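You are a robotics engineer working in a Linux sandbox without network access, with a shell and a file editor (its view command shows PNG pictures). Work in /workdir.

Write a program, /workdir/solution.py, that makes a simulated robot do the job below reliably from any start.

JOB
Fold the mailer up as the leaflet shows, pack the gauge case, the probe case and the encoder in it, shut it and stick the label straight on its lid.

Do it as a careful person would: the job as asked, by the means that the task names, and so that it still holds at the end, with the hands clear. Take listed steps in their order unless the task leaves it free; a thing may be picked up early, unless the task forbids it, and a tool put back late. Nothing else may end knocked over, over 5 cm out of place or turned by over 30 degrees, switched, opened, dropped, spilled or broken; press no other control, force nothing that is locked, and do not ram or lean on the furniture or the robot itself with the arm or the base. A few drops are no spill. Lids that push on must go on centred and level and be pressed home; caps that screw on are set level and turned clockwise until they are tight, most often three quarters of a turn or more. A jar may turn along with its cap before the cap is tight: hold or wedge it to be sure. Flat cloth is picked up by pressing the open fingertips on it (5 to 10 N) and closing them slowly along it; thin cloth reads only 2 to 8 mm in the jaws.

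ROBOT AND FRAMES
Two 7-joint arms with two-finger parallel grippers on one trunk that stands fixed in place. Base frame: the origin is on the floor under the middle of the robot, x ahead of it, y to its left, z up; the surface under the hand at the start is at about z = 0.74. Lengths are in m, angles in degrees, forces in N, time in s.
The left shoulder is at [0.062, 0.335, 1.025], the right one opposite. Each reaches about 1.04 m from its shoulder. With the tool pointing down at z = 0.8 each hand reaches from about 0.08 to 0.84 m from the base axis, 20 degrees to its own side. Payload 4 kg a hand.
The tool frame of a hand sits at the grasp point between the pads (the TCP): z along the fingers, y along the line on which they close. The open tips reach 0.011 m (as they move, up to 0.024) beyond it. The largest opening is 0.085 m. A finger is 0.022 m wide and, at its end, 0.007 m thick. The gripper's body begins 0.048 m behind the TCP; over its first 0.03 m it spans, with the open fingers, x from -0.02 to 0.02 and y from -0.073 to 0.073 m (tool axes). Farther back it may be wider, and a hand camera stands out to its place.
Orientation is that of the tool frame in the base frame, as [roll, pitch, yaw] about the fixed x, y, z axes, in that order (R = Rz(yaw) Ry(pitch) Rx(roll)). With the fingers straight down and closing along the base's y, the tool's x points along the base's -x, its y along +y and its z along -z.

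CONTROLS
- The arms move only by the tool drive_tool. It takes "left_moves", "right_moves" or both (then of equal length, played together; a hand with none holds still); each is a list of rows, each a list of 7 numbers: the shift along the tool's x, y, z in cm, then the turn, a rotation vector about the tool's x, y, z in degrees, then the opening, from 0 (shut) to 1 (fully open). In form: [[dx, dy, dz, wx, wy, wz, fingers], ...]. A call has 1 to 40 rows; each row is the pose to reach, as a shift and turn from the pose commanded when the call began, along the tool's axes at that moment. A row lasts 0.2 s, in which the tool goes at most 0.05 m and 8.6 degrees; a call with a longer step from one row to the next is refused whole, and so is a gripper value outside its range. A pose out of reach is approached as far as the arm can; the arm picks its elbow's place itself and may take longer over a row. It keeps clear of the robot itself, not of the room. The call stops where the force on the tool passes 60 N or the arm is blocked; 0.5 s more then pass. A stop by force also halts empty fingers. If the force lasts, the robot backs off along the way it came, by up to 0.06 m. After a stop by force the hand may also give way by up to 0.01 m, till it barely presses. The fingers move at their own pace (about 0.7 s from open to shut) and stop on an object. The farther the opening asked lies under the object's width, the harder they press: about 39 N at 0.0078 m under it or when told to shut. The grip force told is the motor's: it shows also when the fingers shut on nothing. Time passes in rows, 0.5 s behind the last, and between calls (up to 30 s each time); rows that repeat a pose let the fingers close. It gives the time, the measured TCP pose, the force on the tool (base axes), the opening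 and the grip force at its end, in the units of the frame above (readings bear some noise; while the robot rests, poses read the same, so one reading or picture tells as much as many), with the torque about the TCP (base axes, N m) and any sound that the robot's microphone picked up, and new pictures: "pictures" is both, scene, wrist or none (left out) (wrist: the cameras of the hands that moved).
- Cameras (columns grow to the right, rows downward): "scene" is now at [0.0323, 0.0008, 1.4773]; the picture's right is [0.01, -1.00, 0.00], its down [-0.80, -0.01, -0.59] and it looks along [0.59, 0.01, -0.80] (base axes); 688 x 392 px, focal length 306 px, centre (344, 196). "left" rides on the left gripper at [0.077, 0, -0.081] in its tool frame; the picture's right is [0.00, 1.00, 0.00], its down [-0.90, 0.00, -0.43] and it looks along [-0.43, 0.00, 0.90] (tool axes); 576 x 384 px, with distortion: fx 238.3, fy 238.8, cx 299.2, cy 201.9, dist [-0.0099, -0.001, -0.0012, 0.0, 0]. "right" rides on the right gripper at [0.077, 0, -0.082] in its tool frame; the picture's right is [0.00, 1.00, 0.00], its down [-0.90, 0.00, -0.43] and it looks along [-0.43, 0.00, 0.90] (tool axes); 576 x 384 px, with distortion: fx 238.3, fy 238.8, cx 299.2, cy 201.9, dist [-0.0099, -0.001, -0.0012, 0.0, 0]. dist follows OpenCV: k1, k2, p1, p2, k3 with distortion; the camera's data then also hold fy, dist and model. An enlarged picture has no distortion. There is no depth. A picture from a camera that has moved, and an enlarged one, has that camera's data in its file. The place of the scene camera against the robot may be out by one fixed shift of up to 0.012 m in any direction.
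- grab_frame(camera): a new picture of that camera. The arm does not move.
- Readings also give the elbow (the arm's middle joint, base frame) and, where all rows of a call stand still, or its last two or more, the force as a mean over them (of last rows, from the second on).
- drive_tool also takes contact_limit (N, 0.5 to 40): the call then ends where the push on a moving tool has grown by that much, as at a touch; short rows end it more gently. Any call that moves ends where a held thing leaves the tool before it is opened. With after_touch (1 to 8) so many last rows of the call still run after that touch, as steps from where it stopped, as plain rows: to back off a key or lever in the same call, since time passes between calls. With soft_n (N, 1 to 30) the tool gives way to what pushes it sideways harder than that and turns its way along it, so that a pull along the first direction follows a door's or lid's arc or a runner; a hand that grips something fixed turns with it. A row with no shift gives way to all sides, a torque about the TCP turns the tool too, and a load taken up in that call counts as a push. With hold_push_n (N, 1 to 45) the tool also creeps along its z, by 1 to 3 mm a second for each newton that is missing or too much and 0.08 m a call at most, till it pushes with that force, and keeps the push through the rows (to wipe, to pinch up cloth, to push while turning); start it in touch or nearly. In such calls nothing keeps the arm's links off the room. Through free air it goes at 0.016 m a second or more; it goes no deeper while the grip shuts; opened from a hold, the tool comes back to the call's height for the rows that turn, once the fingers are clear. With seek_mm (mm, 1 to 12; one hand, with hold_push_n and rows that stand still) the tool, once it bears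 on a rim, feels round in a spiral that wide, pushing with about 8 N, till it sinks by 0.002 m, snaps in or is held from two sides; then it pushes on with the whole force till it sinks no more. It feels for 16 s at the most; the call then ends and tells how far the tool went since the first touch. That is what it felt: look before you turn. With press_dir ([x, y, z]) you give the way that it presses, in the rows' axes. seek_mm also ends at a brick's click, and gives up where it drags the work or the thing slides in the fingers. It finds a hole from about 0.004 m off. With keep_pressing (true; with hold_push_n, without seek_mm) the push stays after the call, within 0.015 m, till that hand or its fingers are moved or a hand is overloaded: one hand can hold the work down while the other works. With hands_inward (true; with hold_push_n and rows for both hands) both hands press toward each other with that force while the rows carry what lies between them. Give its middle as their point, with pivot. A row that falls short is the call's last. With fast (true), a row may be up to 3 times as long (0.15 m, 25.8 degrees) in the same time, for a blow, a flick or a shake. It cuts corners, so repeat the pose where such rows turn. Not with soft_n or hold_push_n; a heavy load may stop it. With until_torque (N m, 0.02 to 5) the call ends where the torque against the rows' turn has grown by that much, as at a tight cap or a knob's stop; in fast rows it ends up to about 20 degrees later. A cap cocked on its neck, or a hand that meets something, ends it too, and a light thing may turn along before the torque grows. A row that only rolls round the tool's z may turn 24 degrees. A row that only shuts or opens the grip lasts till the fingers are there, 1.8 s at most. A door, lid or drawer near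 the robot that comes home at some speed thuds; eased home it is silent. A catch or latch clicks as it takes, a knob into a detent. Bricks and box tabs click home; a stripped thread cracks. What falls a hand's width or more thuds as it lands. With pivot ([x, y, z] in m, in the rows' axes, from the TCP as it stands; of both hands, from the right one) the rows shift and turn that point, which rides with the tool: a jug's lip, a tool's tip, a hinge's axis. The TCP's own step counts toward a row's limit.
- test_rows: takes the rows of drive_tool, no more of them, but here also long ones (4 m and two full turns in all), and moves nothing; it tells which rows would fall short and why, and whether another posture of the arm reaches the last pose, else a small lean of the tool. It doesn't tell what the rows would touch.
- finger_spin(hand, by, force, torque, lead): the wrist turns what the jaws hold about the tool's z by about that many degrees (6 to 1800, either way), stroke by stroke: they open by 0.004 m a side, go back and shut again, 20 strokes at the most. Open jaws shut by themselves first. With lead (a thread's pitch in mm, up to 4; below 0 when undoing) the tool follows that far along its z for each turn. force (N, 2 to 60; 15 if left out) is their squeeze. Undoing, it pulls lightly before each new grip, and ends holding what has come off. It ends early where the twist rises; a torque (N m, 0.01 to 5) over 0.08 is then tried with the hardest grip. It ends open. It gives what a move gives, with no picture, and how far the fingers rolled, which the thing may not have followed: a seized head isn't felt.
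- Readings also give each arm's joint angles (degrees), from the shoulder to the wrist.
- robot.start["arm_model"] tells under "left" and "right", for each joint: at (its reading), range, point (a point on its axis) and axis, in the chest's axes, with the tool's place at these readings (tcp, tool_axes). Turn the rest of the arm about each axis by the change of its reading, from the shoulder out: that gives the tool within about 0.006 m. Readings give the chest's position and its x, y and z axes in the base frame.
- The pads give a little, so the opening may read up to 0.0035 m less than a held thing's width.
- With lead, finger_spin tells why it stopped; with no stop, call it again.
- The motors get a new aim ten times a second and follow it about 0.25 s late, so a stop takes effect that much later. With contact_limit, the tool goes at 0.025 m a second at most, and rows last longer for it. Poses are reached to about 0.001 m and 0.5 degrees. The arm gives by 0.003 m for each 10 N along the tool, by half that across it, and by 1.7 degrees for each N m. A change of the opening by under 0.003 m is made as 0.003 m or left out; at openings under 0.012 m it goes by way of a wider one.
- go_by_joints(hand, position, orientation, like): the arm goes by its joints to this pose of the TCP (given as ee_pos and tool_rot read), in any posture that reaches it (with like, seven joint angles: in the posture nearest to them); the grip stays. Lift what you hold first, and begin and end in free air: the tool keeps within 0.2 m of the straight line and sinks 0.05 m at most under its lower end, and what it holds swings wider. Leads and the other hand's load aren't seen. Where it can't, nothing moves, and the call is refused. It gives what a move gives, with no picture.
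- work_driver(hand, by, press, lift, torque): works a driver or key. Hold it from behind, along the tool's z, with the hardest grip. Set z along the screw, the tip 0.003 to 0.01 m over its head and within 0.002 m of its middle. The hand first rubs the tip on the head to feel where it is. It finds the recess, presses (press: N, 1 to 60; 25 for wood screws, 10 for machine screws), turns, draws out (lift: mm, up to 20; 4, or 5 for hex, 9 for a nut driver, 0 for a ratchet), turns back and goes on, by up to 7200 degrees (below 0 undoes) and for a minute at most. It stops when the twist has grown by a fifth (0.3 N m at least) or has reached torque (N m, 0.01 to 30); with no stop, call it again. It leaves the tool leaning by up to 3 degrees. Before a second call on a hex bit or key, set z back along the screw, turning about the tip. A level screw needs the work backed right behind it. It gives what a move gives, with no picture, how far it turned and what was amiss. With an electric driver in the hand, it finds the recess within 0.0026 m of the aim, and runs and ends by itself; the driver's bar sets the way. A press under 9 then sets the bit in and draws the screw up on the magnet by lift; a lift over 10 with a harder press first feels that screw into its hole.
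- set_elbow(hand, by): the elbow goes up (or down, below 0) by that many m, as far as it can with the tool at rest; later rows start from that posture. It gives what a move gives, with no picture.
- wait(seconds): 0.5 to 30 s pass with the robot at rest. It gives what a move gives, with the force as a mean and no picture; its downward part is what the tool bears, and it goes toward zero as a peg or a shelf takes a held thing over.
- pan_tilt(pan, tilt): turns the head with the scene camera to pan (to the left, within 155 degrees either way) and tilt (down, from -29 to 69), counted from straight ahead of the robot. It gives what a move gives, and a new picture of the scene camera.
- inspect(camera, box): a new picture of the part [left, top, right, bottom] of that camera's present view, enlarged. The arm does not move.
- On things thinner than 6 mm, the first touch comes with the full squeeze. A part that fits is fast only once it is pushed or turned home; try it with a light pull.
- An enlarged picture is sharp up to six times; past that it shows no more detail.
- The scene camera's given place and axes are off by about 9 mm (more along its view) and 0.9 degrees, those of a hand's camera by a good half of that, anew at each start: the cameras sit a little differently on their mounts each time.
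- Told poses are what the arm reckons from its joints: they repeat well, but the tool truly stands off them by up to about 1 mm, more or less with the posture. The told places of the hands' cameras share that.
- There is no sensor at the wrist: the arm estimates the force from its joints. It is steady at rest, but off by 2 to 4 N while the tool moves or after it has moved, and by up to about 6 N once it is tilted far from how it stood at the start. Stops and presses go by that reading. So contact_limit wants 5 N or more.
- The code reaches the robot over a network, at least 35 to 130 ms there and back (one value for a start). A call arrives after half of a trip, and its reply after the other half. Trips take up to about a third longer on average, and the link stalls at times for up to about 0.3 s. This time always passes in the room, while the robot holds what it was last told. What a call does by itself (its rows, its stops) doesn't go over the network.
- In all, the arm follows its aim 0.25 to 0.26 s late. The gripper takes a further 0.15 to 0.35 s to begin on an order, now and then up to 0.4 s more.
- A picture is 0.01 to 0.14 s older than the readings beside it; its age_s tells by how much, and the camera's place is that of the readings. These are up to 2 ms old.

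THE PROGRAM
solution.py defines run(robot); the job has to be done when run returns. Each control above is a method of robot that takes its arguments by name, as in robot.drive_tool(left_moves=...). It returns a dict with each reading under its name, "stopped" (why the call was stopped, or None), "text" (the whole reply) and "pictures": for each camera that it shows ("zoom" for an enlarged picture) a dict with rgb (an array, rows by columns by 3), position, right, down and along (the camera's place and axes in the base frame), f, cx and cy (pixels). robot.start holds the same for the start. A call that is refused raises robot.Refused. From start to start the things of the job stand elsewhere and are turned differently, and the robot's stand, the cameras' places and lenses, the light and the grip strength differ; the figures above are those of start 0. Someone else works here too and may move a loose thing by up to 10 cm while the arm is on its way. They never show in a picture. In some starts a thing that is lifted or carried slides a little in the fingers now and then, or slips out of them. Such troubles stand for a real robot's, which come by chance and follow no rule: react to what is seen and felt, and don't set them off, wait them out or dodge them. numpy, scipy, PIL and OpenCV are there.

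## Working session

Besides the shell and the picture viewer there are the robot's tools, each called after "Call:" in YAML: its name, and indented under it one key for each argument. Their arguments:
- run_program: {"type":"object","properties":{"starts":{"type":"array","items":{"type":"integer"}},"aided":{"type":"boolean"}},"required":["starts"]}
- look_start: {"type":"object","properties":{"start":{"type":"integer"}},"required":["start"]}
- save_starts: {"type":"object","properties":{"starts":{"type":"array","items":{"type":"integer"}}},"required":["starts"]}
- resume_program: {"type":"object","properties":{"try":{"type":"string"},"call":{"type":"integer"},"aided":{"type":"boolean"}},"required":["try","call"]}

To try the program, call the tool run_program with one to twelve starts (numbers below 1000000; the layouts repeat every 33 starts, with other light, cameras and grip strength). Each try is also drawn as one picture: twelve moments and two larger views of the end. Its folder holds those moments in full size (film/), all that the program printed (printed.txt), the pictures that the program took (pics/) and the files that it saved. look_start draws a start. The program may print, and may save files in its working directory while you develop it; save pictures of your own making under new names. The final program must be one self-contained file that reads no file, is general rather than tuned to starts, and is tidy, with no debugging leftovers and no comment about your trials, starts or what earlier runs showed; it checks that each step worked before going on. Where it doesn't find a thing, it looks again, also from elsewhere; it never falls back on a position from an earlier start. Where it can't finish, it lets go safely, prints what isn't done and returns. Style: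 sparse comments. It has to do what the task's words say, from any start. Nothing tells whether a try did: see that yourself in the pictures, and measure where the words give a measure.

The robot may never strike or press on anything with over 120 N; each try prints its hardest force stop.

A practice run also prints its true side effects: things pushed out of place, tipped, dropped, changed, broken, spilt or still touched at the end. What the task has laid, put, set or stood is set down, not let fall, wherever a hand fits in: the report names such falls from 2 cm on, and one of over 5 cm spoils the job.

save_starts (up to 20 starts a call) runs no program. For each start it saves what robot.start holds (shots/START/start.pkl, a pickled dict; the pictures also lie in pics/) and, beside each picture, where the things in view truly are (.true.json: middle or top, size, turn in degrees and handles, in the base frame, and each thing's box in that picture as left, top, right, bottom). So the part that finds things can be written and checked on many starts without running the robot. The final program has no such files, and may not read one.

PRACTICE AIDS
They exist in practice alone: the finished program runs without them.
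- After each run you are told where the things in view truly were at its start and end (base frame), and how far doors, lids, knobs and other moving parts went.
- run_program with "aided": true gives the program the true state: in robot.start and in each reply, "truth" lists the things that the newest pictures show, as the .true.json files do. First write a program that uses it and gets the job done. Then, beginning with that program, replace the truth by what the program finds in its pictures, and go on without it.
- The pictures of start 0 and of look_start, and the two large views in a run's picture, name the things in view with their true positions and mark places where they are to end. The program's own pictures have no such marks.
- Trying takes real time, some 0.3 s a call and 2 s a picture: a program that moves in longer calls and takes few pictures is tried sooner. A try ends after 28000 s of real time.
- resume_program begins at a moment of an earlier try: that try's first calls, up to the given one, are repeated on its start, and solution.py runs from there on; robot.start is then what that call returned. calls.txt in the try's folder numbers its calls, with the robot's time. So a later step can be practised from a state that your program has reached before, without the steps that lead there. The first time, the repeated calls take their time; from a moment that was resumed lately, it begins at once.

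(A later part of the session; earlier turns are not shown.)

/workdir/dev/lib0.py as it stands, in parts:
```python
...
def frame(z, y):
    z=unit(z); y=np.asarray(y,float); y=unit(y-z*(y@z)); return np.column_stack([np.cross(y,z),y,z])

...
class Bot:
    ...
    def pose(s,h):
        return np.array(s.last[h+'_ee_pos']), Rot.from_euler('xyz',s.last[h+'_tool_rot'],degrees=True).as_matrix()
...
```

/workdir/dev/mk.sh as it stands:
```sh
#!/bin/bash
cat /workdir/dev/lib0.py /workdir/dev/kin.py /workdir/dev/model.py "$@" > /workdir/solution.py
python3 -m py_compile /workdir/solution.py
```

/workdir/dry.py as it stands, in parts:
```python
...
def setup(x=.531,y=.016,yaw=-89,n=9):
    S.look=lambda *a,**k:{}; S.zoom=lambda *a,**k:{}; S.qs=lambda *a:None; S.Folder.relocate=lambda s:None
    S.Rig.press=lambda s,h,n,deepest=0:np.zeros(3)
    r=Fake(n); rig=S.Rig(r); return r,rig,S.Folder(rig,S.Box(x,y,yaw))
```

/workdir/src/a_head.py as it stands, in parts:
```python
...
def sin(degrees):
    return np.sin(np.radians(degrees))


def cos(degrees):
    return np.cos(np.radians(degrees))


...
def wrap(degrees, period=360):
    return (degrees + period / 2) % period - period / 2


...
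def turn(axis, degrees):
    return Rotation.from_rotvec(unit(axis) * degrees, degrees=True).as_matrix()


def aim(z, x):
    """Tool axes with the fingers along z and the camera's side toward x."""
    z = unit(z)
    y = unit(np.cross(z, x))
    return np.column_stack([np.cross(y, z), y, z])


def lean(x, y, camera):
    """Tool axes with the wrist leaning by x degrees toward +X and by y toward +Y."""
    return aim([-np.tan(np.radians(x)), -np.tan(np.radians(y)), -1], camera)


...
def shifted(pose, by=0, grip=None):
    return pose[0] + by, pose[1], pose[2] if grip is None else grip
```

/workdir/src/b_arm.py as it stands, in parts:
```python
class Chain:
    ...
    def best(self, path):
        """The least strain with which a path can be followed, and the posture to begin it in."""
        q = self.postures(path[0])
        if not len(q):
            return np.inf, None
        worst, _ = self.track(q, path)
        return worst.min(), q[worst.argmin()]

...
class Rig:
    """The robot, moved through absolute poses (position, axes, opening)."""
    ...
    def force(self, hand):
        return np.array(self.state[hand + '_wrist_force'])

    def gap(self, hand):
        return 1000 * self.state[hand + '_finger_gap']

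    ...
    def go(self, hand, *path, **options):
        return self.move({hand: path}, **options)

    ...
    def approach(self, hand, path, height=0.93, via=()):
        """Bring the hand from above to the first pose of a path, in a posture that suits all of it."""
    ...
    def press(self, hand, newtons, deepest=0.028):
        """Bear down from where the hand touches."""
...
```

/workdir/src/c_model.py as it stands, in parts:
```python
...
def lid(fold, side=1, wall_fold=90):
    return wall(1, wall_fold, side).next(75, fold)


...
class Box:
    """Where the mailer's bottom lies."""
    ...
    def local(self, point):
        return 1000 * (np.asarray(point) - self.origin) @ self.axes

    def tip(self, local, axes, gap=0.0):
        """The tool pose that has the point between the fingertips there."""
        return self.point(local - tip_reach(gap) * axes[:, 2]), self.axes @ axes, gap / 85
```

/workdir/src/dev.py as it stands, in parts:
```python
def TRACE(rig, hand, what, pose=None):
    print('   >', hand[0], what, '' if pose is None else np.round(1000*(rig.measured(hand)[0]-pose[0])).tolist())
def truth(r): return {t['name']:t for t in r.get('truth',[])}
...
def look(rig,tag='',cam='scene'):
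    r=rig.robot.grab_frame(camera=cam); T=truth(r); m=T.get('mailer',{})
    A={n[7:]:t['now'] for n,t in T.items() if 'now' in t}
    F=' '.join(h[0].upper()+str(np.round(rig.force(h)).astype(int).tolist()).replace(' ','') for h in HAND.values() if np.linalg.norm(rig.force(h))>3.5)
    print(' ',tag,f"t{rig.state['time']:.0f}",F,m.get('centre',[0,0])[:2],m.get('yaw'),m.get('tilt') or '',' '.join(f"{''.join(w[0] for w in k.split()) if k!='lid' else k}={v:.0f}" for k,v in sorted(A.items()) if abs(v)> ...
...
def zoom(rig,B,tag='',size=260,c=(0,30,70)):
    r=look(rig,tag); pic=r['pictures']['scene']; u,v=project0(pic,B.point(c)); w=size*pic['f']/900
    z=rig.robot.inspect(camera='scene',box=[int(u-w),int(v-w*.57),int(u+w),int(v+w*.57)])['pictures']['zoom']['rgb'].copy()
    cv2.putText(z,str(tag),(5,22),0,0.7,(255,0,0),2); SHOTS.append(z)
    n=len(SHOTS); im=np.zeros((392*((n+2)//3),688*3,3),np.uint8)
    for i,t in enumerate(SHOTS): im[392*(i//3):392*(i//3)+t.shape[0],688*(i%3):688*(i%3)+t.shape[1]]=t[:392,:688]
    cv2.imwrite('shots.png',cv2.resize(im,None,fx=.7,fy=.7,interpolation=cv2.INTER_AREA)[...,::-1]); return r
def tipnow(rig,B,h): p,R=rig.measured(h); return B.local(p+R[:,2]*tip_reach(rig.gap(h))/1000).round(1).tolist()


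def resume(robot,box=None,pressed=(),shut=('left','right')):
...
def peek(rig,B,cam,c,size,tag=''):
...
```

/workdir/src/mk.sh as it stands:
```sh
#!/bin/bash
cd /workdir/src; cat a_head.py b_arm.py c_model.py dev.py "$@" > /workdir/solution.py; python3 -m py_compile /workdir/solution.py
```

View /workdir/runs/049_start9/shots.png

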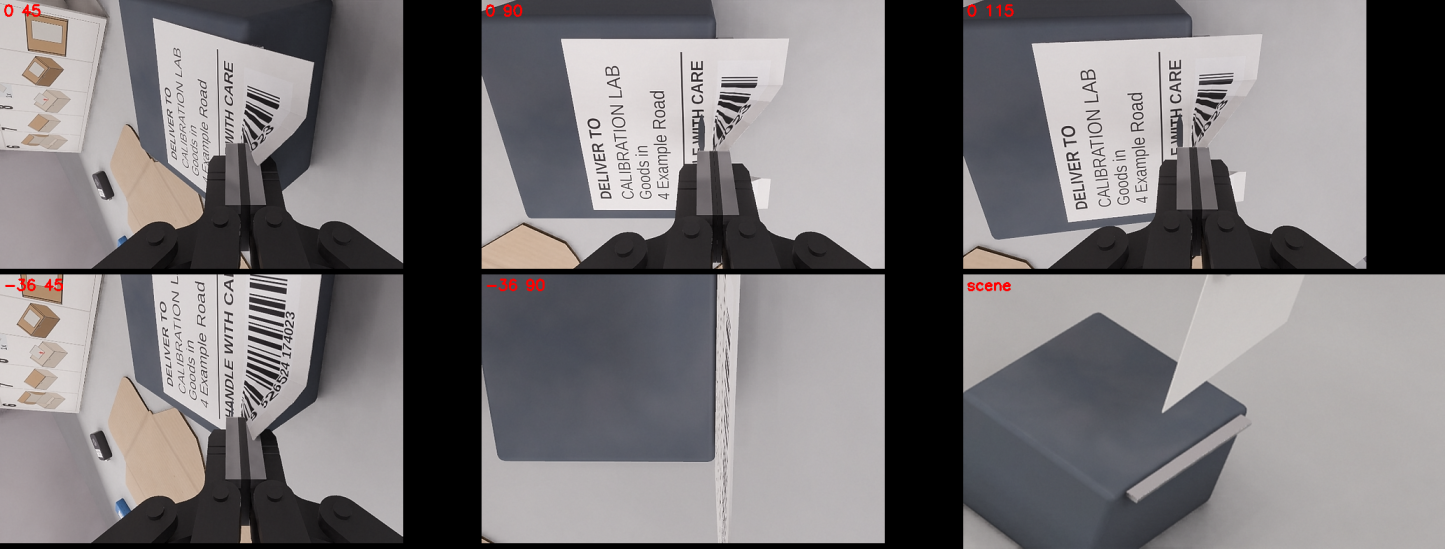

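```bash
cd /workdir
cd src; cat > t1.py <<'E'

def lab(rig,tag,B=None):
    r=rig.robot.grab_frame(camera='scene'); t=truth(r).get('label')
    print(' ',tag,'g',round(rig.gap('right'),1),np.round(rig.force('right')@B.axes).astype(int).tolist(),np.round(np.array(rig.state['right_moment'])@B.axes,2).tolist(),np.round(tipnow(rig,B,'right')).astype(int).tolist(),t and (B.local(t['centre']).round().astype(int).tolist(),t['tilt'],t['foot_top_z']))
def run(robot):
    rig=Rig(robot); t=truth(robot.start)['label']
    L=Box(*t['centre'][:2],t['yaw'])
    def P(phi,pull=0,gap=0,up=0):
        d=np.array([cos(phi),0,sin(phi)])
        return L.tip(np.array([16.7,-38,75+up])+(10+pull)*d,aim(-d,-Y),gap)
    path=[P(3,60,24),P(3,0,24),P(3),P(45)]
    rig.approach('right',path,.92); rig.go('right',path[1],step=.015); lab(rig,'in',L)
    rig.go('right',path[2],dwell=4); lab(rig,'shut',L)
    for a in (8,14,20,30,45):
        rig.go('right',P(a),swing=3); lab(rig,f'arc {a}',L)
    peek(rig,L,'right',(20,-10,85),90,'arc'); f0=rig.force('right')
    for up in (3,6,10,15,25,45,80,120):
        rig.go('right',P(45,up=up),step=.003 if up<20 else .01); lab(rig,f'up {up}',L)
        if np.linalg.norm(rig.force('right')-f0)>12: break
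    peek(rig,L,'right',(0,0,75+up),120,'up');peek(rig,L,'scene',(0,-20,120),160,'scene')
E
./mk.sh d_fold.py t1.py; cd ..; python3 - <<'E'
from dry import *
import json
X,Y,Z=np.eye(3)
for n in range(20):
    t=[t for t in json.load(open(f'shots/{n}/pics/000_scene.true.json'))['things'] if t['name']=='label']
    if not t: print(n,'not seen'); continue
    t=t[0]; r,rig,f=setup(n=n); L=S.Box(*t['centre'][:2],t['yaw']); o=[]
    for side,psi in ((1,90),(1,60),(1,30),(1,0),(-1,0),(-1,-30),(-1,-60),(-1,-90)):
        d=np.array([S.sin(psi),-S.cos(psi),.05]); c=[]
        for cam in (1,-1):
            c.append(rig.chain['right'].best([L.tip(np.array([side*33,-35,75])+k*d,S.aim(-d,cam*np.cross(d,Z)),24) for k in (50,0)])[0])
        o.append(min(c))
    print(n,t['centre'][:2],t['yaw'],np.round(o,1))
E
```

```text
0 [0.566, -0.411] -100.0 [3.1 0.8 2.2 inf inf 2.7 1.5 4.7]
1 [0.653, -0.362] -65.0 [ inf  inf  0.1  0.   0.1 15.1  1.   1.3]
2 [0.774, -0.35] -125.0 [0.1 0.  0.1 0.  0.  2.8 inf inf]
3 [0.473, -0.495] -93.0 [ inf  6.9  7.  14.5  inf  inf  0.6  0.1]
4 [0.693, -0.249] -98.0 [0.4 0.1 0.2 2.6 1.9 2.8 9.7 inf]
5 [0.75, -0.313] -66.0 [inf inf 0.1 0.  0.  0.2 0.  2.4]
6 [0.63, -0.369] -81.0 [inf 0.2 0.1 1.4 4.7 4.6 1.3 3.2]
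7 [0.754, -0.329] -83.0 [inf 0.6 0.  0.  0.  0.  0.4 inf]
8 [0.455, -0.395] -82.0 [ 7.6  2.8  4.1 16.9  inf  inf  7.2  3.1]
9 [0.756, -0.344] -51.0 [inf inf 3.5 0.  0.  0.  0.  0. ]
10 [0.742, -0.219] -106.0 [0.1 0.  0.1 0.2 0.4 3.7 inf inf]
11 [0.662, -0.393] -108.0 [0.7 0.1 0.3 3.4 1.6 0.3 2.2 inf]
12 [0.734, -0.368] -124.0 [0.1 0.  1.5 0.  0.  1.1 inf inf]
13 [0.586, -0.401] -53.0 [ inf  inf  1.2  0.2  0.2 11.2  inf  1.1]
14 [0.632, -0.484] -116.0 [2.9 0.6 1.8 4.  1.1 0.  0.3 inf]
15 [0.714, -0.453] -96.0 [inf 0.3 0.1 0.1 1.  0.  0.  inf]
16 [0.579, -0.357] -126.0 [ 0.1  1.5  inf  4.2  3.6  3.6 12.3  inf]
17 [0.511, -0.48] -125.0 [4.  5.2 inf inf 6.8 0.4 0.6 inf]
18 [0.735, -0.347] -114.0 [0.1 0.  0.2 0.  0.  0.4 inf inf]
19 [0.51, -0.383] -84.0 [6.9 1.3 1.9 inf inf inf 4.5 3.4]
```

```bash
cd /workdir/src; cat > t1.py <<'E'

def lab(rig,tag,B=None):
    r=rig.robot.grab_frame(camera='scene'); t=truth(r).get('label')
    print(' ',tag,'g',round(rig.gap('right'),1),np.round(rig.force('right')@B.axes).astype(int).tolist(),np.round(np.array(rig.state['right_moment'])@B.axes,2).tolist(),np.round(tipnow(rig,B,'right')).astype(int).tolist(),t and (B.local(t['centre']).round().astype(int).tolist(),t['tilt'],t['foot_top_z']))
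def run(robot):
    rig=Rig(robot); t=truth(robot.start)['label']
    L=Box(*t['centre'][:2],t['yaw'])
    def P(phi,roll=0,gap=0,up=0,pull=0,off=0):
        R=turn(-Y,roll); d=R@[0,-cos(phi),sin(phi)]; n=R@[0,sin(phi),cos(phi)]
        return L.tip(np.array([16.7,-16.7,75+up])+R@[18,0,0]+(11+pull)*d+off*n,aim(-d,R@X),gap)
    path=[P(45,0,50,pull=60,off=-12),P(45,0,50,off=-12),P(45,0,20,off=-3),P(45),P(45,40)]
    rig.approach('right',path,.92); rig.go('right',path[1],step=.015); lab(rig,'in',L); peek(rig,L,'right',(20,-20,80),70,'in')
    rig.go('right',path[2],path[3],dwell=4); lab(rig,'shut',L); peek(rig,L,'right',(20,-20,80),70,'shut')
    for a in (5,10,16,24,35):
        rig.go('right',P(45,a),swing=3); lab(rig,f'roll {a}',L)
    peek(rig,L,'right',(20,-10,85),90,'arc'); f0=rig.force('right')
    for up in (3,6,10,15,25,45,80,120):
        rig.go('right',P(45,35,up=up),step=.003 if up<20 else .01); lab(rig,f'up {up}',L)
        if np.linalg.norm(rig.force('right')-f0)>12: break
    peek(rig,L,'right',(0,0,75+up),120,'up');peek(rig,L,'scene',(0,-20,120),160,'scene')
E
./mk.sh d_fold.py t1.py
```

```text
(no output)
```

Call:
run_program:
  starts: [9]
  aided: true

```text
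start 9: the program ran to its end; ended at 28 s after 37 calls; force stops 0; side effects: pk label is still touched; picture: runs/050_start9/film.png
truly, at the start (base frame, m): mailer middle [0.535, 0.012, 0.741], turned -88.0 degrees; gauge case middle [0.569, 0.414, 0.748], turned -107.0 degrees; mailer inside top [0.539, 0.012, 0.743], turned -88.0 degrees; probe case middle [0.703, 0.259, 0.748], turned -161.0 degrees; encoder middle [0.857, 0.192, 0.748], turned 159.0 degrees; label middle [0.756, -0.344, 0.815], turned -51.0 degrees; mailer right front ear middle [0.438, -0.128, 0.741], turned to -0.0 degrees (shut 90.0, open 0.0); mailer left front ear middle [0.427, 0.142, 0.741], turned to -0.0 degrees (shut 90.0, open 0.0); mailer right wall top middle [0.543, -0.175, 0.741], turned to 0.0 degrees (shut 90.0, open 0.0); mailer right outer wall middle [0.541, -0.134, 0.741], turned to -0.0 degrees (shut 90.0, open 0.0); mailer right inner wall middle [0.545, -0.215, 0.741], turned to 0.0 degrees (shut 90.0, open 0.0); mailer left wall top middle [0.527, 0.198, 0.741], turned to 0.0 degrees (shut 90.0, open 0.0); mailer left inner wall middle [0.525, 0.239, 0.741], turned to 0.0 degrees (shut 90.0, open 0.0); mailer left outer wall middle [0.529, 0.157, 0.741], turned to -0.0 degrees (shut 90.0, open 0.0); mailer front wall middle [0.431, 0.007, 0.741], turned to 0.0 degrees (shut 90.0, open 0.0); mailer right back ear middle [0.643, -0.119, 0.741], turned to 0.0 degrees (shut 90.0, open 0.0)
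truly, at the end (base frame, m): mailer middle [0.535, 0.012, 0.741], turned -88.0 degrees; gauge case middle [0.569, 0.414, 0.748], turned -107.0 degrees; mailer inside top [0.539, 0.012, 0.743], turned -88.0 degrees; probe case middle [0.703, 0.259, 0.748], turned -161.0 degrees; encoder middle [0.857, 0.192, 0.748], turned 159.0 degrees; label middle [0.76, -0.334, 0.845], turned -52.0 degrees; label feeder middle [0.782, -0.324, 0.777], turned -50.0 degrees; mailer right inner wall middle [0.545, -0.215, 0.741], turned to 0.0 degrees (shut 90.0, open 0.0); mailer right lid wing middle [0.747, -0.105, 0.741], turned to 0.0 degrees (shut 90.0, open 0.0); mailer right back ear middle [0.643, -0.119, 0.741], turned to 0.0 degrees (shut 90.0, open 0.0); mailer right wall top middle [0.543, -0.175, 0.741], turned to 0.0 degrees (shut 90.0, open 0.0); mailer left front ear middle [0.427, 0.142, 0.741], turned to -0.0 degrees (shut 90.0, open 0.0); mailer right outer wall middle [0.541, -0.134, 0.741], turned to -0.0 degrees (shut 90.0, open 0.0); mailer left wall top middle [0.527, 0.198, 0.741], turned to 0.0 degrees (shut 90.0, open 0.0); mailer left inner wall middle [0.525, 0.239, 0.741], turned to 0.0 degrees (shut 90.0, open 0.0); mailer left outer wall middle [0.529, 0.157, 0.741], turned to -0.0 degrees (shut 90.0, open 0.0)
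truly, parts that move: mailer right front ear turns from 90 (shut) to 0 (open) degrees: -0 at the start, -0 to -0 on the way, -0 at the end; mailer left front ear turns from 90 (shut) to 0 (open) degrees: -0 at the start, -0 to -0 on the way, -0 at the end; mailer right wall top turns from 90 (shut) to 0 (open) degrees: 0 at the start, 0 to 0 on the way, 0 at the end; mailer right outer wall turns from 90 (shut) to 0 (open) degrees: -0 at the start, -0 to -0 on the way, -0 at the end; mailer right inner wall turns from 90 (shut) to 0 (open) degrees: 0 at the start, 0 to 0 on the way, 0 at the end; mailer left wall top turns from 90 (shut) to 0 (open) degrees: 0 at the start, 0 to 0 on the way, 0 at the end; mailer left inner wall turns from 90 (shut) to 0 (open) degrees: 0 at the start, 0 to 0 on the way, 0 at the end; mailer left outer wall turns from 90 (shut) to 0 (open) degrees: -0 at the start, -0 to -0 on the way, -0 at the end
   > r by joints 0.1 0.2 
  in g 50.4 [0, -2, 1] [0.05, -0.27, 0.11] [34, -33, 75] ([0, 0, 75], 0, [0.814, 0.816])
  shut g 0.4 [-3, -10, 8] [0.17, -0.54, 0.06] [36, -28, 88] ([-1, 2, 87], 0, [0.814, 0.839])
  roll 5 g 0.4 [-2, -9, 8] [0.23, 0.03, 0.03] [36, -28, 89] ([-2, 3, 88], 0, [0.814, 0.842])
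  roll 10 g 0.4 [-3, -9, 8] [0.18, -0.08, -0.05] [34, -28, 91] ([-2, 3, 89], 0, [0.814, 0.844])
  roll 16 g 0.4 [-2, -8, 8] [0.08, 0.01, -0.07] [33, -28, 92] ([-3, 4, 91], 0, [0.814, 0.847])
  roll 24 g 0.4 [-3, -9, 8] [0.09, 0.0, -0.11] [30, -28, 94] ([-5, 4, 92], 0, [0.814, 0.85])
  roll 35 g 0.4 [-5, -10, 9] [0.05, 0.02, 0.14] [27, -28, 96] ([-8, 6, 94], 0, [0.814, 0.854])
  up 3 g 0.4 [-4, -8, 6] [0.11, 0.04, 0.04] [27, -28, 96] ([-8, 6, 94], 0, [0.814, 0.854])
  up 6 g 0.4 [-1, -6, 2] [-0.1, 0.07, 0.11] [27, -27, 96] ([-8, 6, 94], 0, [0.814, 0.854])
  up 10 g 0.4 [-2, -5, 0] [-0.21, -0.35, 0.02] [27, -27, 100] ([-8, 6, 96], 7, [0.814, 0.859])
  up 15 g 0.4 [-3, -3, 2] [-0.09, -0.3, 0.02] [26, -24, 106] ([-7, 9, 100], 14, [0.815, 0.864])
  up 25 g 0.4 [-1, 0, 1] [-0.24, -0.25, -0.07] [26, -24, 117] ([-5, 9, 105], 21, [0.815, 0.875])
```

View /workdir/runs/050_start9/shots.png

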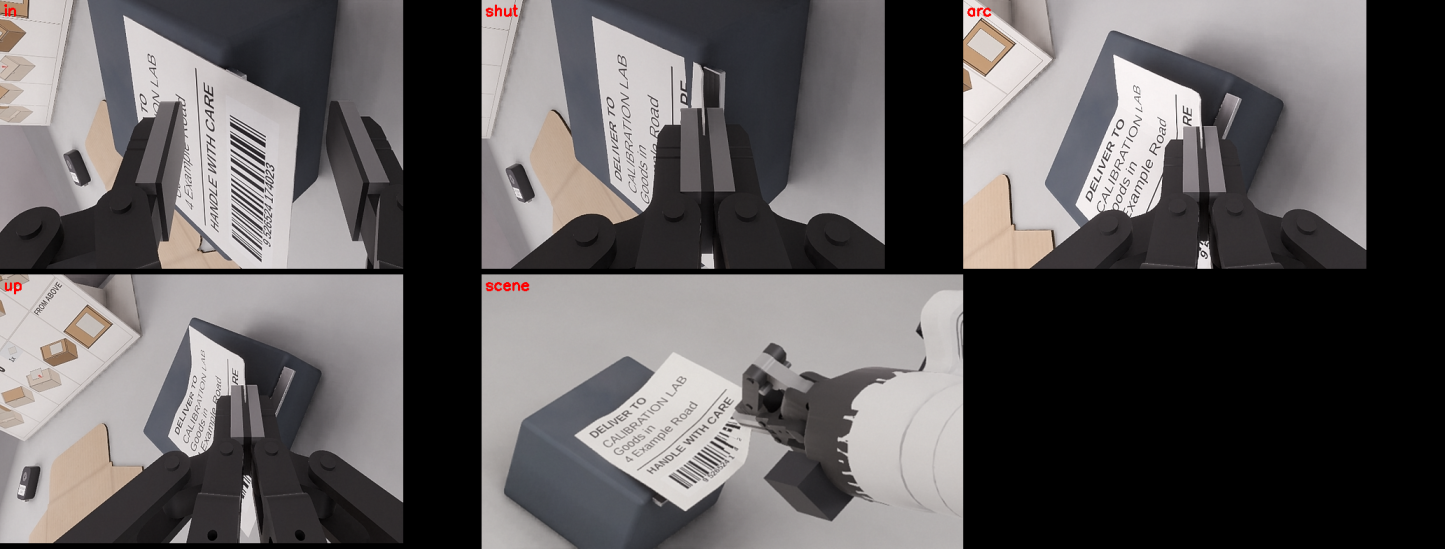

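```bash
cd /workdir
cd src; cat > e_label.py <<'E'


class Labeller:
    """Peels the label off its feeder by a front corner and sticks it on the lid."""

    THIRD = 100 / 3
    PLACE = np.array([20.0, 0.0, 76.0])

    def __init__(self, rig):
        self.rig = rig
        self.hold = None

    def pinch(self, frame, hold, middle, bend, roll=0, gap=0.0, back=0, clear=0):
        """The pose that holds the corner bent up, its fold line placed as for a label with this middle."""
        side, skew, camera = hold
        along = np.array([-side * sin(skew), cos(skew), 0])
        tip = np.array([side * (5.5 + 11 * cos(skew)), -10.5 - 11 * sin(skew), gap / 2 - clear]) - back * along
        R = turn(Y, -side * roll) @ turn(X, -bend)
        return frame.tip(middle + np.array([side, -1, 0]) * self.THIRD / 2 + R @ tip, R @ aim(along, camera * np.cross(along, Z)), gap)

    def peeling(self, label, hold, bend):
        middle = np.array([0, 0, 75.0])

        def scoop(risen, **options):
            lag = np.array([0, cos(bend) - cos(risen), sin(risen) - sin(bend)]) * self.THIRD
            return self.pinch(label, hold, middle + lag, bend, gap=40, **options)

        entry = [scoop(0, back=60, clear=7), scoop(0, clear=7)]
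        lift = [scoop(risen) for risen in np.linspace(0, bend, 6)]
        shut = [self.pinch(label, hold, middle, bend, gap=gap) for gap in (30, 20, 10, 0)]
        peel = [self.pinch(label, hold, middle + (0, y, z), bend, roll) for y, z, roll in
                ((0, 1, 10), (0, 3, 20), (1, 12, 20), (5, 30, 15), (5, 60, 5), (0, 110, 0))]
        return entry, lift, shut, peel

    def laying(self, box, hold):
        """The far edge touches down first, and stays put while the rest sinks onto the lid."""
        def sink(slope, above=0):
            return self.pinch(box, hold, self.PLACE + 2 * self.THIRD * np.array([0, 1 - cos(slope), sin(slope)]) + above * Z, 45)
        return [sink(45, 30), sink(45, 6), *(sink(slope) for slope in (45, 36, 27, 18, 9, 1))]

    def choose(self, label, box):
        chain = self.rig.chain['right']
        options = []
        for bend, skew in ((45, 0), (60, 0), (45, 30), (60, 30), (72, 0), (45, 55), (60, 55)):
            for hold in ((1, skew, 1), (1, skew, -1)):
                entry, _, shut, peel = self.peeling(label, hold, bend)
                lay = self.laying(box, hold)
                cost = chain.best([*entry, shut[-1], peel[1], peel[-1]])[0] + chain.best([lay[0], lay[-1]])[0]
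                options.append((cost, hold, bend))
            if min(options)[0] < 1:
                break
        TRACE(self.rig, 'right', min(options))
        return min(options)[1:]
E
./mk.sh d_fold.py e_label.py t1.py; cd ..; python3 - <<'E'
from dry import *
import json,time
X,Y,Z=np.eye(3)
r,rig,f=setup(); lb=S.Labeller(rig); ch=rig.chain['right']
for x in (.50,.55,.61):
    B=S.Box(x,.02,-90)
    print(x,[ (sk,c,round(ch.best(lb.laying(B,(1,sk,c)))[0],1)) for sk in (0,30,55) for c in (1,-1)])
for n in range(20):
    t=[t for t in json.load(open(f'shots/{n}/pics/000_scene.true.json'))['things'] if t['name']=='label'][0]
    L=S.Box(*t['centre'][:2],t['yaw']); t0=time.time(); print(n,t['centre'][:2],t['yaw'],end=''); lb.choose(L,S.Box(.53,.02,-90))
print(time.time()-t0)
E
```

```text
0.5 [(0, 1, np.float64(0.1)), (0, -1, np.float64(0.1)), (30, 1, np.float64(1.7)), (30, -1, np.float64(1.7)), (55, 1, np.float64(0.7)), (55, -1, np.float64(0.7))]
0.55 [(0, 1, np.float64(0.1)), (0, -1, np.float64(0.1)), (30, 1, np.float64(0.6)), (30, -1, np.float64(0.6)), (55, 1, np.float64(0.1)), (55, -1, np.float64(0.1))]
0.61 [(0, 1, np.float64(0.1)), (0, -1, np.float64(0.1)), (30, 1, np.float64(0.0)), (30, -1, np.float64(0.0)), (55, 1, np.float64(0.0)), (55, -1, np.float64(0.0))]
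0 [0.566, -0.411] -100.0   > r (np.float64(0.33380252540498445), (1, 0, 1), 60) 
1 [0.653, -0.362] -65.0   > r (np.float64(0.13842151339798994), (1, 0, -1), 45) 
2 [0.774, -0.35] -125.0   > r (np.float64(0.1189337431938563), (1, 0, -1), 45) 
3 [0.473, -0.495] -93.0   > r (np.float64(0.9700798661911991), (1, 30, 1), 60) 
4 [0.693, -0.249] -98.0   > r (np.float64(0.1061446116021419), (1, 0, 1), 45) 
5 [0.75, -0.313] -66.0   > r (np.float64(0.15330930413966243), (1, 0, -1), 45) 
6 [0.63, -0.369] -81.0   > r (np.float64(0.5185924943528295), (1, 0, 1), 45) 
7 [0.754, -0.329] -83.0   > r (np.float64(0.21809041203529694), (1, 0, 1), 45) 
8 [0.455, -0.395] -82.0   > r (np.float64(0.807006164996976), (1, 0, -1), 72) 
9 [0.756, -0.344] -51.0   > r (np.float64(0.13751605415442053), (1, 0, 1), 45) 
10 [0.742, -0.219] -106.0   > r (np.float64(0.12019224182967347), (1, 0, 1), 45) 
11 [0.662, -0.393] -108.0   > r (np.float64(0.3175662800182064), (1, 0, 1), 45) 
12 [0.734, -0.368] -124.0   > r (np.float64(0.12249163996495872), (1, 0, 1), 45) 
13 [0.586, -0.401] -53.0   > r (np.float64(0.15444372269650622), (1, 0, 1), 45) 
14 [0.632, -0.484] -116.0   > r (np.float64(0.5142807181200203), (1, 0, 1), 45) 
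15 [0.714, -0.453] -96.0   > r (np.float64(0.43694976563852317), (1, 0, -1), 45) 
16 [0.579, -0.357] -126.0   > r (np.float64(0.6624012505642934), (1, 0, 1), 45) 
17 [0.511, -0.48] -125.0   > r (np.float64(0.8912914542533082), (1, 0, 1), 60) 
18 [0.735, -0.347] -114.0   > r (np.float64(0.11602452041248015), (1, 0, 1), 45) 
19 [0.51, -0.383] -84.0   > r (np.float64(0.9791980409501736), (1, 30, 1), 60) 
0.6214189529418945
```

```bash
cd /workdir/src; cat > e_label.py <<'E'


class Labeller:
    """Peels the label off its feeder by the front right corner and sticks it on the lid."""

    THIRD = 100 / 3
    ON_FEEDER = np.array([0.0, 0.0, 75.0])
    ON_LID = np.array([20.0, 0.0, 76.0])

    def __init__(self, rig):
        self.rig = rig
        self.skew, self.camera = 0, 1

    def pinch(self, frame, middle, bend, roll=0, gap=0.0, back=0, clear=0):
        """The pose that holds the corner bent up, its fold line placed as for a label with this middle."""
        along = np.array([-sin(self.skew), cos(self.skew), 0])
        tip = np.array([5.5 + 11 * cos(self.skew), -10.5 - 11 * sin(self.skew), gap / 2 - clear]) - back * along
        R = turn(Y, -roll) @ turn(X, -bend)
        return frame.tip(middle + (X - Y) * self.THIRD / 2 + R @ tip, R @ aim(along, self.camera * np.cross(along, Z)), gap)

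    def peeling(self, label, bend):
        def scoop(risen, **options):
            lag = np.array([0, cos(bend) - cos(risen), sin(risen) - sin(bend)]) * self.THIRD
            return self.pinch(label, self.ON_FEEDER + lag, bend, gap=40, **options)

        entry = [scoop(0, back=60, clear=7), scoop(0, clear=7)]
        take = [*(scoop(risen) for risen in np.linspace(0, bend, 6)),
                *(self.pinch(label, self.ON_FEEDER, bend, gap=gap) for gap in (32, 24, 16, 8, 0))]
        peel = [self.pinch(label, self.ON_FEEDER + (0, y, z), bend, roll) for y, z, roll in
                ((0, 1, 10), (0, 3, 20), (1, 12, 20), (5, 30, 15), (5, 60, 5), (0, 110, 0))]
        return entry, take, peel

    def sink(self, box, slope, above=0, **options):
        """The pose in which the label slopes down to the lid, with its far edge where it is to stay."""
        return self.pinch(box, self.ON_LID + 2 * self.THIRD * np.array([0, 1 - cos(slope), sin(slope)]) + above * Z, 45, **options)

    def choose_grip(self, label, box):
        chain, options = self.rig.chain['right'], []
        for bend, self.skew in ((45, 0), (58, 0), (45, 30), (58, 30), (70, 0), (70, 30)):
            for self.camera in (1, -1):
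                entry, take, peel = self.peeling(label, bend)
                cost = chain.best([*entry, take[-1], peel[1], peel[-1]])[0] + chain.best([self.sink(box, 45, 30), self.sink(box, 0)])[0]
                options.append((cost, self.skew, self.camera, bend))
            if min(options)[0] < 1.5:
                break
        _, self.skew, self.camera, bend = min(options)
        return bend

    def take(self, label, box):
        rig = self.rig
        entry, take, peel = self.peeling(label, self.choose_grip(label, box))
        rig.approach('right', entry + take + peel, 0.92)
        rig.go('right', entry[1], step=0.015); lab(rig, 'in', label)
        rig.go('right', *take[:6], step=0.005); lab(rig, 'scooped', label)
        rig.go('right', *take[6:], dwell=4); lab(rig, 'shut', label)
        for p in peel: rig.go('right', p, step=0.008, swing=4); lab(rig, 'peel', label)

    def stick(self, box):
        rig = self.rig
        lay = [self.sink(box, 45, 30), self.sink(box, 45, 5), *(self.sink(box, slope) for slope in (45, 36, 27, 18, 9, 1))]
        rig.approach('right', lay, 1.0); lab(rig, 'above', box); zoom(rig, box, 'above', 130, (20, 0, 100))
        rig.go('right', *lay[1:], step=0.006); lab(rig, 'laid', box)
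        axes = lean(-22, 0, -X)
        spots = [self.ON_LID + (self.THIRD * x + 10, self.THIRD * y, 4) for x, y in
                 ((0, 1), (-1, 1), (-1, 0), (-1, -1), (0, 0), (1, 1), (1, 0), (0, -1), (1, -1))]
        rig.approach('left', [box.tip(spots[0] + 40 * Z, axes), box.tip(spots[3], axes), box.tip(spots[5], axes)], 0.92)
        for number, spot in enumerate(spots):
            rig.go('left', box.tip(spot + 12 * Z, axes), box.tip(spot, axes), step=0.015)
            rig.press('left', 10, 0.014); print('   ', np.round(rig.force('left')), tipnow(rig, box, 'left'))
            if number == 4:
                zoom(rig, box, 'held', 130, (20, 0, 80))
                rig.go('right', *(self.sink(box, 1, gap=gap) for gap in (6, 12, 18)), dwell=3); lab(rig, 'open', box)
                rig.go('right', self.sink(box, 1, gap=18, back=35), step=0.005); lab(rig, 'out', box)
                rig.go('right', shifted(self.sink(box, 1, gap=18, back=60), box.axes @ (0.15, 0, 0.06)))
                zoom(rig, box, 'free', 130, (20, 0, 80))
            rig.go('left', box.tip(spot + 12 * Z, axes), step=0.008)
        rig.go('left', box.tip(spots[-1] + (-220, 0, 120), axes)); lab(rig, 'done', box); zoom(rig, box, 'done', 130, (20, 0, 80))
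E
cat >> dev.py <<'E'
def lab(rig,tag,B=None):
    r=rig.robot.grab_frame(camera='scene'); t=truth(r).get('label')
    print(' ',tag,'g',round(rig.gap('right'),1),np.round(rig.force('right')@B.axes).astype(int).tolist(),np.round(tipnow(rig,B,'right')).astype(int).tolist(),t and (B.local(t['centre']).round().astype(int).tolist(),round(t['yaw']-B.yaw),t['tilt'],t['foot_top_z']))
E
cat > t1.py <<'E'

def run(robot):
    rig,f=resume(robot,shut=['left'])
    B=Box(.5265,.016,-89); L=Box(.756,-.344,-51)
    lb=Labeller(rig); lb.take(L,B); lb.stick(B); look(rig,'end')
E
./mk.sh d_fold.py e_label.py t1.py
```

```text
(no output)
```

Call:
resume_program:
  try: "043_start9"
  call: 414
  aided: true

```text
start 9: the program ran to its end; ended at 701 s after 77 calls; force stops 0; side effects: none; picture: runs/051_start9/film.png
truly, at the start (base frame, m): mailer middle [0.535, 0.012, 0.741], turned -88.0 degrees; gauge case middle [0.569, 0.414, 0.748], turned -107.0 degrees; mailer inside top [0.539, 0.012, 0.743], turned -88.0 degrees; probe case middle [0.703, 0.259, 0.748], turned -161.0 degrees; encoder middle [0.857, 0.192, 0.748], turned 159.0 degrees; label middle [0.756, -0.344, 0.815], turned -51.0 degrees; mailer right front ear middle [0.438, -0.128, 0.741], turned to -0.0 degrees (shut 90.0, open 0.0); mailer left front ear middle [0.427, 0.142, 0.741], turned to -0.0 degrees (shut 90.0, open 0.0); mailer right wall top middle [0.543, -0.175, 0.741], turned to 0.0 degrees (shut 90.0, open 0.0); mailer right outer wall middle [0.541, -0.134, 0.741], turned to -0.0 degrees (shut 90.0, open 0.0); mailer right inner wall middle [0.545, -0.215, 0.741], turned to 0.0 degrees (shut 90.0, open 0.0); mailer left wall top middle [0.527, 0.198, 0.741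], turned to 0.0 degrees (shut 90.0, open 0.0); mailer left inner wall middle [0.525, 0.239, 0.741], turned to 0.0 degrees (shut 90.0, open 0.0); mailer left outer wall middle [0.529, 0.157, 0.741], turned to -0.0 degrees (shut 90.0, open 0.0); mailer front wall middle [0.431, 0.007, 0.741], turned to 0.0 degrees (shut 90.0, open 0.0); mailer right back ear middle [0.643, -0.119, 0.741], turned to 0.0 degrees (shut 90.0, open 0.0)
truly, at the end (base frame, m): gauge case middle [0.569, 0.414, 0.748], turned -107.0 degrees; probe case middle [0.703, 0.259, 0.748], turned -161.0 degrees; encoder middle [0.857, 0.192, 0.748], turned 159.0 degrees; label middle [0.528, -0.003, 0.816], turned -89.0 degrees; mailer left wall top middle [0.529, 0.123, 0.816], turned to 92.0 degrees (shut 90.0, open 0.0); mailer right wall top middle [0.531, -0.088, 0.817], turned to 88.6 degrees (shut 90.0, open 0.0); mailer left lid wing middle [0.53, 0.113, 0.786], turned to 92.4 degrees (shut 90.0, open 0.0); mailer left front ear middle [0.492, 0.122, 0.778], turned to 89.6 degrees (shut 90.0, open 0.0); mailer left outer wall middle [0.529, 0.126, 0.779], turned to 89.6 degrees (shut 90.0, open 0.0); mailer left inner wall middle [0.529, 0.119, 0.779], turned to 87.4 degrees (shut 90.0, open 0.0); mailer right front ear middle [0.494, -0.088, 0.778], turned to 89.6 degrees (shut 90.0, open 0.0); mailer right outer wall middle [0.531, -0.091, 0.779], turned to 89.6 degrees (shut 90.0, open 0.0); mailer right lid wing middle [0.531, -0.079, 0.786], turned to 91.4 degrees (shut 90.0, open 0.0); mailer right inner wall middle [0.531, -0.084, 0.78], turned to 90.8 degrees (shut 90.0, open 0.0); mailer lid middle [0.53, 0.018, 0.814], turned to 91.1 degrees (shut 90.0, open 0.0); mailer front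 wall middle [0.463, 0.017, 0.779], turned to 89.3 degrees (shut 90.0, open 0.0)
truly, parts that move: mailer right front ear turns from 90 (shut) to 0 (open) degrees: -0 at the start, -0 to 89.6 on the way, 89.6 at the end; mailer left front ear turns from 90 (shut) to 0 (open) degrees: -0 at the start, -0 to 89.6 on the way, 89.6 at the end; mailer right wall top turns from 90 (shut) to 0 (open) degrees: 0 at the start, 0 to 88.8 on the way, 88.6 at the end; mailer right outer wall turns from 90 (shut) to 0 (open) degrees: -0 at the start, -0 to 89.6 on the way, 89.6 at the end; mailer right inner wall turns from 90 (shut) to 0 (open) degrees: 0 at the start, 0 to 90.8 on the way, 90.8 at the end; mailer left wall top turns from 90 (shut) to 0 (open) degrees: 0 at the start, 0 to 92.2 on the way, 92 at the end; mailer left inner wall turns from 90 (shut) to 0 (open) degrees: 0 at the start, 0 to 87.4 on the way, 87.4 at the end; mailer left outer wall turns from 90 (shut) to 0 (open) degrees: -0 at the start, -0 to 89.7 on the way, 89.6 at the end
  resume t603  [0, 0] None  liw=87 llw=92 lid=91 rlw=91 tf=89
   > r by joints 0.1 0.1 
  in g 40.3 [0, -1, 0] [34, -25, 68] ([0, 0, 75], 0, 0, [0.814, 0.816])
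  scooped g 40.3 [-2, -1, 1] [33, -11, 97] ([-2, 1, 86], 0, 0, [0.814, 0.839])
  shut g 0.4 [0, 1, 4] [34, -25, 84] ([-2, 2, 87], 0, 0, [0.814, 0.839])
  peel g 0.4 [1, 0, 1] [32, -25, 87] ([-3, 3, 89], 0, 0, [0.814, 0.845])
  peel g 0.4 [-1, 0, 0] [30, -25, 92] ([-6, 4, 93], 0, 4, [0.814, 0.852])
  peel g 0.4 [-1, 0, 2] [29, -24, 100] ([-5, 5, 97], -2, 12, [0.815, 0.86])
  peel g 0.4 [-2, -1, 1] [31, -20, 116] ([-3, 6, 105], -1, 26, [0.815, 0.876])
  peel g 0.4 [-2, 0, 0] [32, -20, 144] ([0, -6, 119], 2, 59, [0.815, 0.902])
  peel g 0.4 [-1, -1, 0] [34, -25, 193] ([1, -13, 168], 5, 58, [0.863, 0.952])
   > r by joints 0.1 0.4 
  above g 0.4 [-1, -1, 2] [52, -4, 161] ([19, 9, 136], 4, 57, [0.832, 0.92])
  above t644  [0, 0] None  liw=87 llw=92 lid=91 rlw=91 tf=89
  laid g 0.4 [-1, -1, 2] [53, -24, 85] ([20, 0, 88], 0, 0, [0.815, 0.841])
   > l direct 0.0 
    [-2. -2. 11.] [29.7, 33.5, 81.2]
    [-3. -0. 12.] [-3.7, 32.3, 81.3]
    [-4. -2.  9.] [-3.5, -0.4, 79.8]
    [-1. -0. 10.] [-3.5, -33.6, 78.6]
    [-1. -2.  9.] [30.2, -0.5, 80.1]
  held t674 L[-1,-2,9] R[-1,1,-3] [0, 0] None  liw=87 llw=92 lid=91 rlw=91 tf=89
  open g 18.4 [-1, -3, 1] [53, -17, 92] ([20, 1, 88], 0, 2, [0.814, 0.841])
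  out g 18.4 [-1, 0, 1] [52, -43, 116] ([20, 1, 76], 0, 2, [0.814, 0.818])
  free t680 L[-1,-2,8] [0, 0] None  liw=87 llw=92 lid=91 rlw=91 tf=89
    [-2.  0. 10.] [63.4, 33.2, 81.0]
    [-1. -1.  9.] [62.8, -0.4, 79.6]
    [ 0. -2.  8.] [29.4, -33.1, 78.6]
    [-0.  1.  9.] [62.8, -34.3, 78.7]
  done g 18.4 [-2, -2, 2] [202, -60, 193] ([19, 1, 76], 0, 2, [0.814, 0.818])
  done t701  [0, 0] None  liw=87 llw=92 lid=91 rlw=91
  end t701  [0, 0] None  liw=87 llw=92 lid=91 rlw=91
```

View /workdir/runs/051_start9/shots.png

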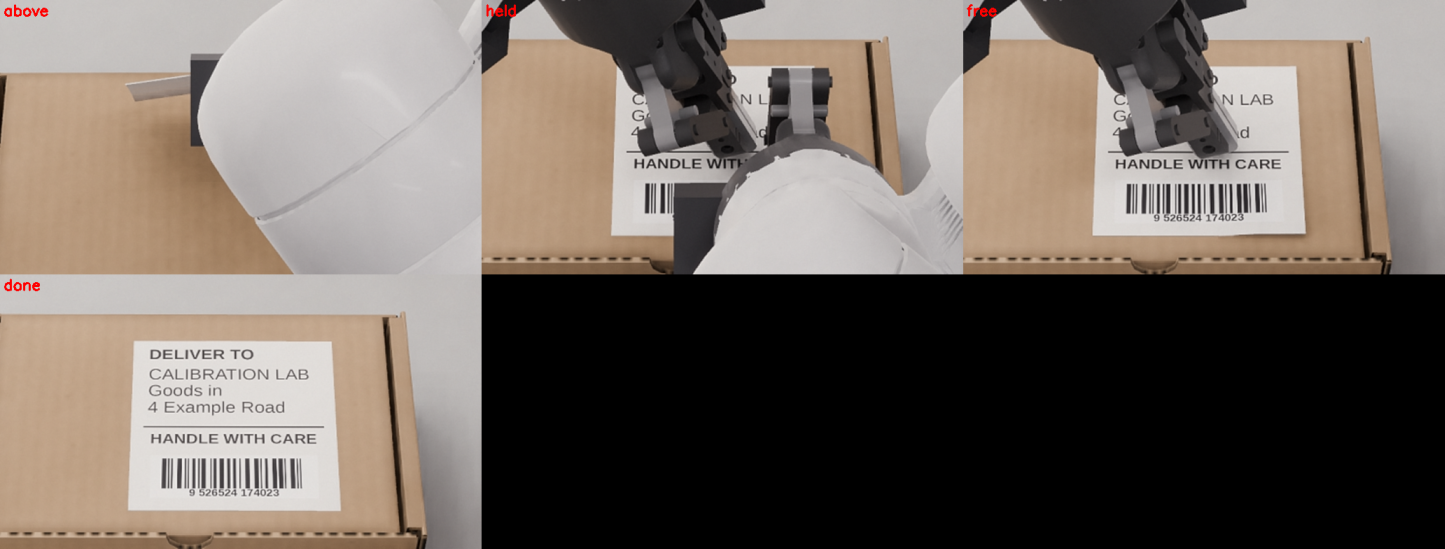

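```bash
cd /workdir
grep -n "55[0-9]\.\|56[0-9]\." runs/043_start9/calls.txt | head -20; python3 - <<'E'
from dry import *
import json,glob
X,Y,Z=np.eye(3)
for n in range(20):
    T={}
    for fn in glob.glob(f'shots/{n}/pics/000_*.true.json'):
        for t in json.load(open(fn))['things']: T[t['name']]=t
    r,rig,f=setup(n=n); ch=rig.chain['left']; m=T['mailer']; s=f"{n:2d} M({m['centre'][0]:.2f},{m['centre'][1]:+.2f},{m['yaw']:.0f})"
    for k,w in (('gauge case',50),('probe case',36),('encoder',40)):
        if k not in T: s+=' '+k[0]+' --'; continue
        t=T[k]; I=S.Box(*t['centre'][:2],t['yaw']); ok=None
        for lam,tl in ((15,0),(25,0),(35,0),(35,10),(45,15)):
            c=min(ch.best([I.tip(np.array([0,0,7.]),S.lean(sg*lam,u*tl,sg*X),w+20)])[0] for sg in (1,-1) for u in ((1,-1) if tl else (0,)))
            if c<2: ok=(lam,tl); break
        s+=f" {k[0]}({t['centre'][0]:.2f},{t['centre'][1]:.2f},{S.wrap(t['yaw'],180):.0f}){'' if ok==(15,0) else ok}"
    print(s)
E
```

```text
361:361 550.7 s drive_tool
362:362 550.8 s grab_frame
363:363 552.3 s drive_tool
364:364 552.4 s grab_frame
365:365 553.6 s drive_tool
366:366 553.7 s grab_frame
367:367 554.9 s drive_tool
368:368 555.0 s grab_frame
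369:369 556.8 s drive_tool
370:370 556.8 s grab_frame
371:371 557.8 s drive_tool
372:372 559.5 s drive_tool
373:373 562.0 s drive_tool
374:374 562.1 s grab_frame
375:375 564.6 s drive_tool
 0 M(0.54,+0.03,-117) g(0.46,0.45,1) p(0.44,0.26,62) e(0.75,0.43,-33)
 1 M(0.48,+0.01,-103) g(0.59,0.34,8) p(0.86,0.31,-69)(35, 10) e(0.80,0.15,79)(35, 10)
 2 M(0.49,+0.13,-103) g(0.69,0.29,33) p(0.84,0.32,-49) e(0.71,0.50,82)
 3 M(0.47,-0.07,-121) g(0.48,0.34,-22) p(0.78,0.09,-72) e(0.60,0.23,-53)
 4 M(0.53,+0.15,-86) g(0.38,0.36,54) p(0.66,0.41,36) e(0.49,0.58,71)
 5 M(0.58,+0.08,-69) g(0.55,0.52,-40) p(0.71,0.52,-65) e(0.82,0.36,89)(35, 10)
 6 M(0.60,-0.05,-107) g(0.51,0.30,-20) p(0.72,0.47,79) e(0.71,0.33,-43)
 7 M(0.50,-0.07,-94) g(0.62,0.31,23) p(0.78,0.29,-19) e(0.82,0.08,60)None
 8 M(0.56,+0.20,-139) g(0.44,0.50,27) p(0.66,0.50,51) e(0.81,0.41,88)(35, 10)
 9 M(0.54,+0.01,-88) g(0.57,0.41,73) p(0.70,0.26,19) e(0.86,0.19,-21)
10 M(0.55,+0.03,-70) g(0.58,0.51,6) p(0.81,0.38,40) e(0.52,0.36,69)
11 M(0.47,+0.07,-100) g(0.44,0.38,25) p(0.66,0.32,80) e(0.84,0.21,81)None
12 M(0.59,-0.04,-92) g(0.89,0.37,-38)(25, 0) p(0.63,0.32,30) e(0.64,0.42,10)
13 M(0.47,-0.01,-64) g(0.45,0.48,77) p(0.63,0.45,22) e(0.69,0.29,3)
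14 M(0.54,-0.09,-104) g(0.60,0.27,-82) p(0.49,0.22,57) e(0.55,0.37,-48)
15 M(0.52,-0.15,-85) g(0.48,0.31,88) p(0.66,0.14,-4) e(0.82,0.21,9)
16 M(0.51,-0.05,-117) g(0.61,0.35,-36) p(0.75,0.15,-54) e(0.49,0.23,-42)
17 M(0.57,-0.12,30) g(0.71,0.35,-38) p(0.53,0.29,13) e(0.75,0.11,26)
18 M(0.61,-0.11,-86) g(0.70,0.35,-81) p(0.76,0.45,-8) e(0.74,0.18,-89)
19 M(0.56,-0.04,-95) g(0.53,0.46,-55) p(0.62,0.39,-89) e(0.72,0.24,5)
```

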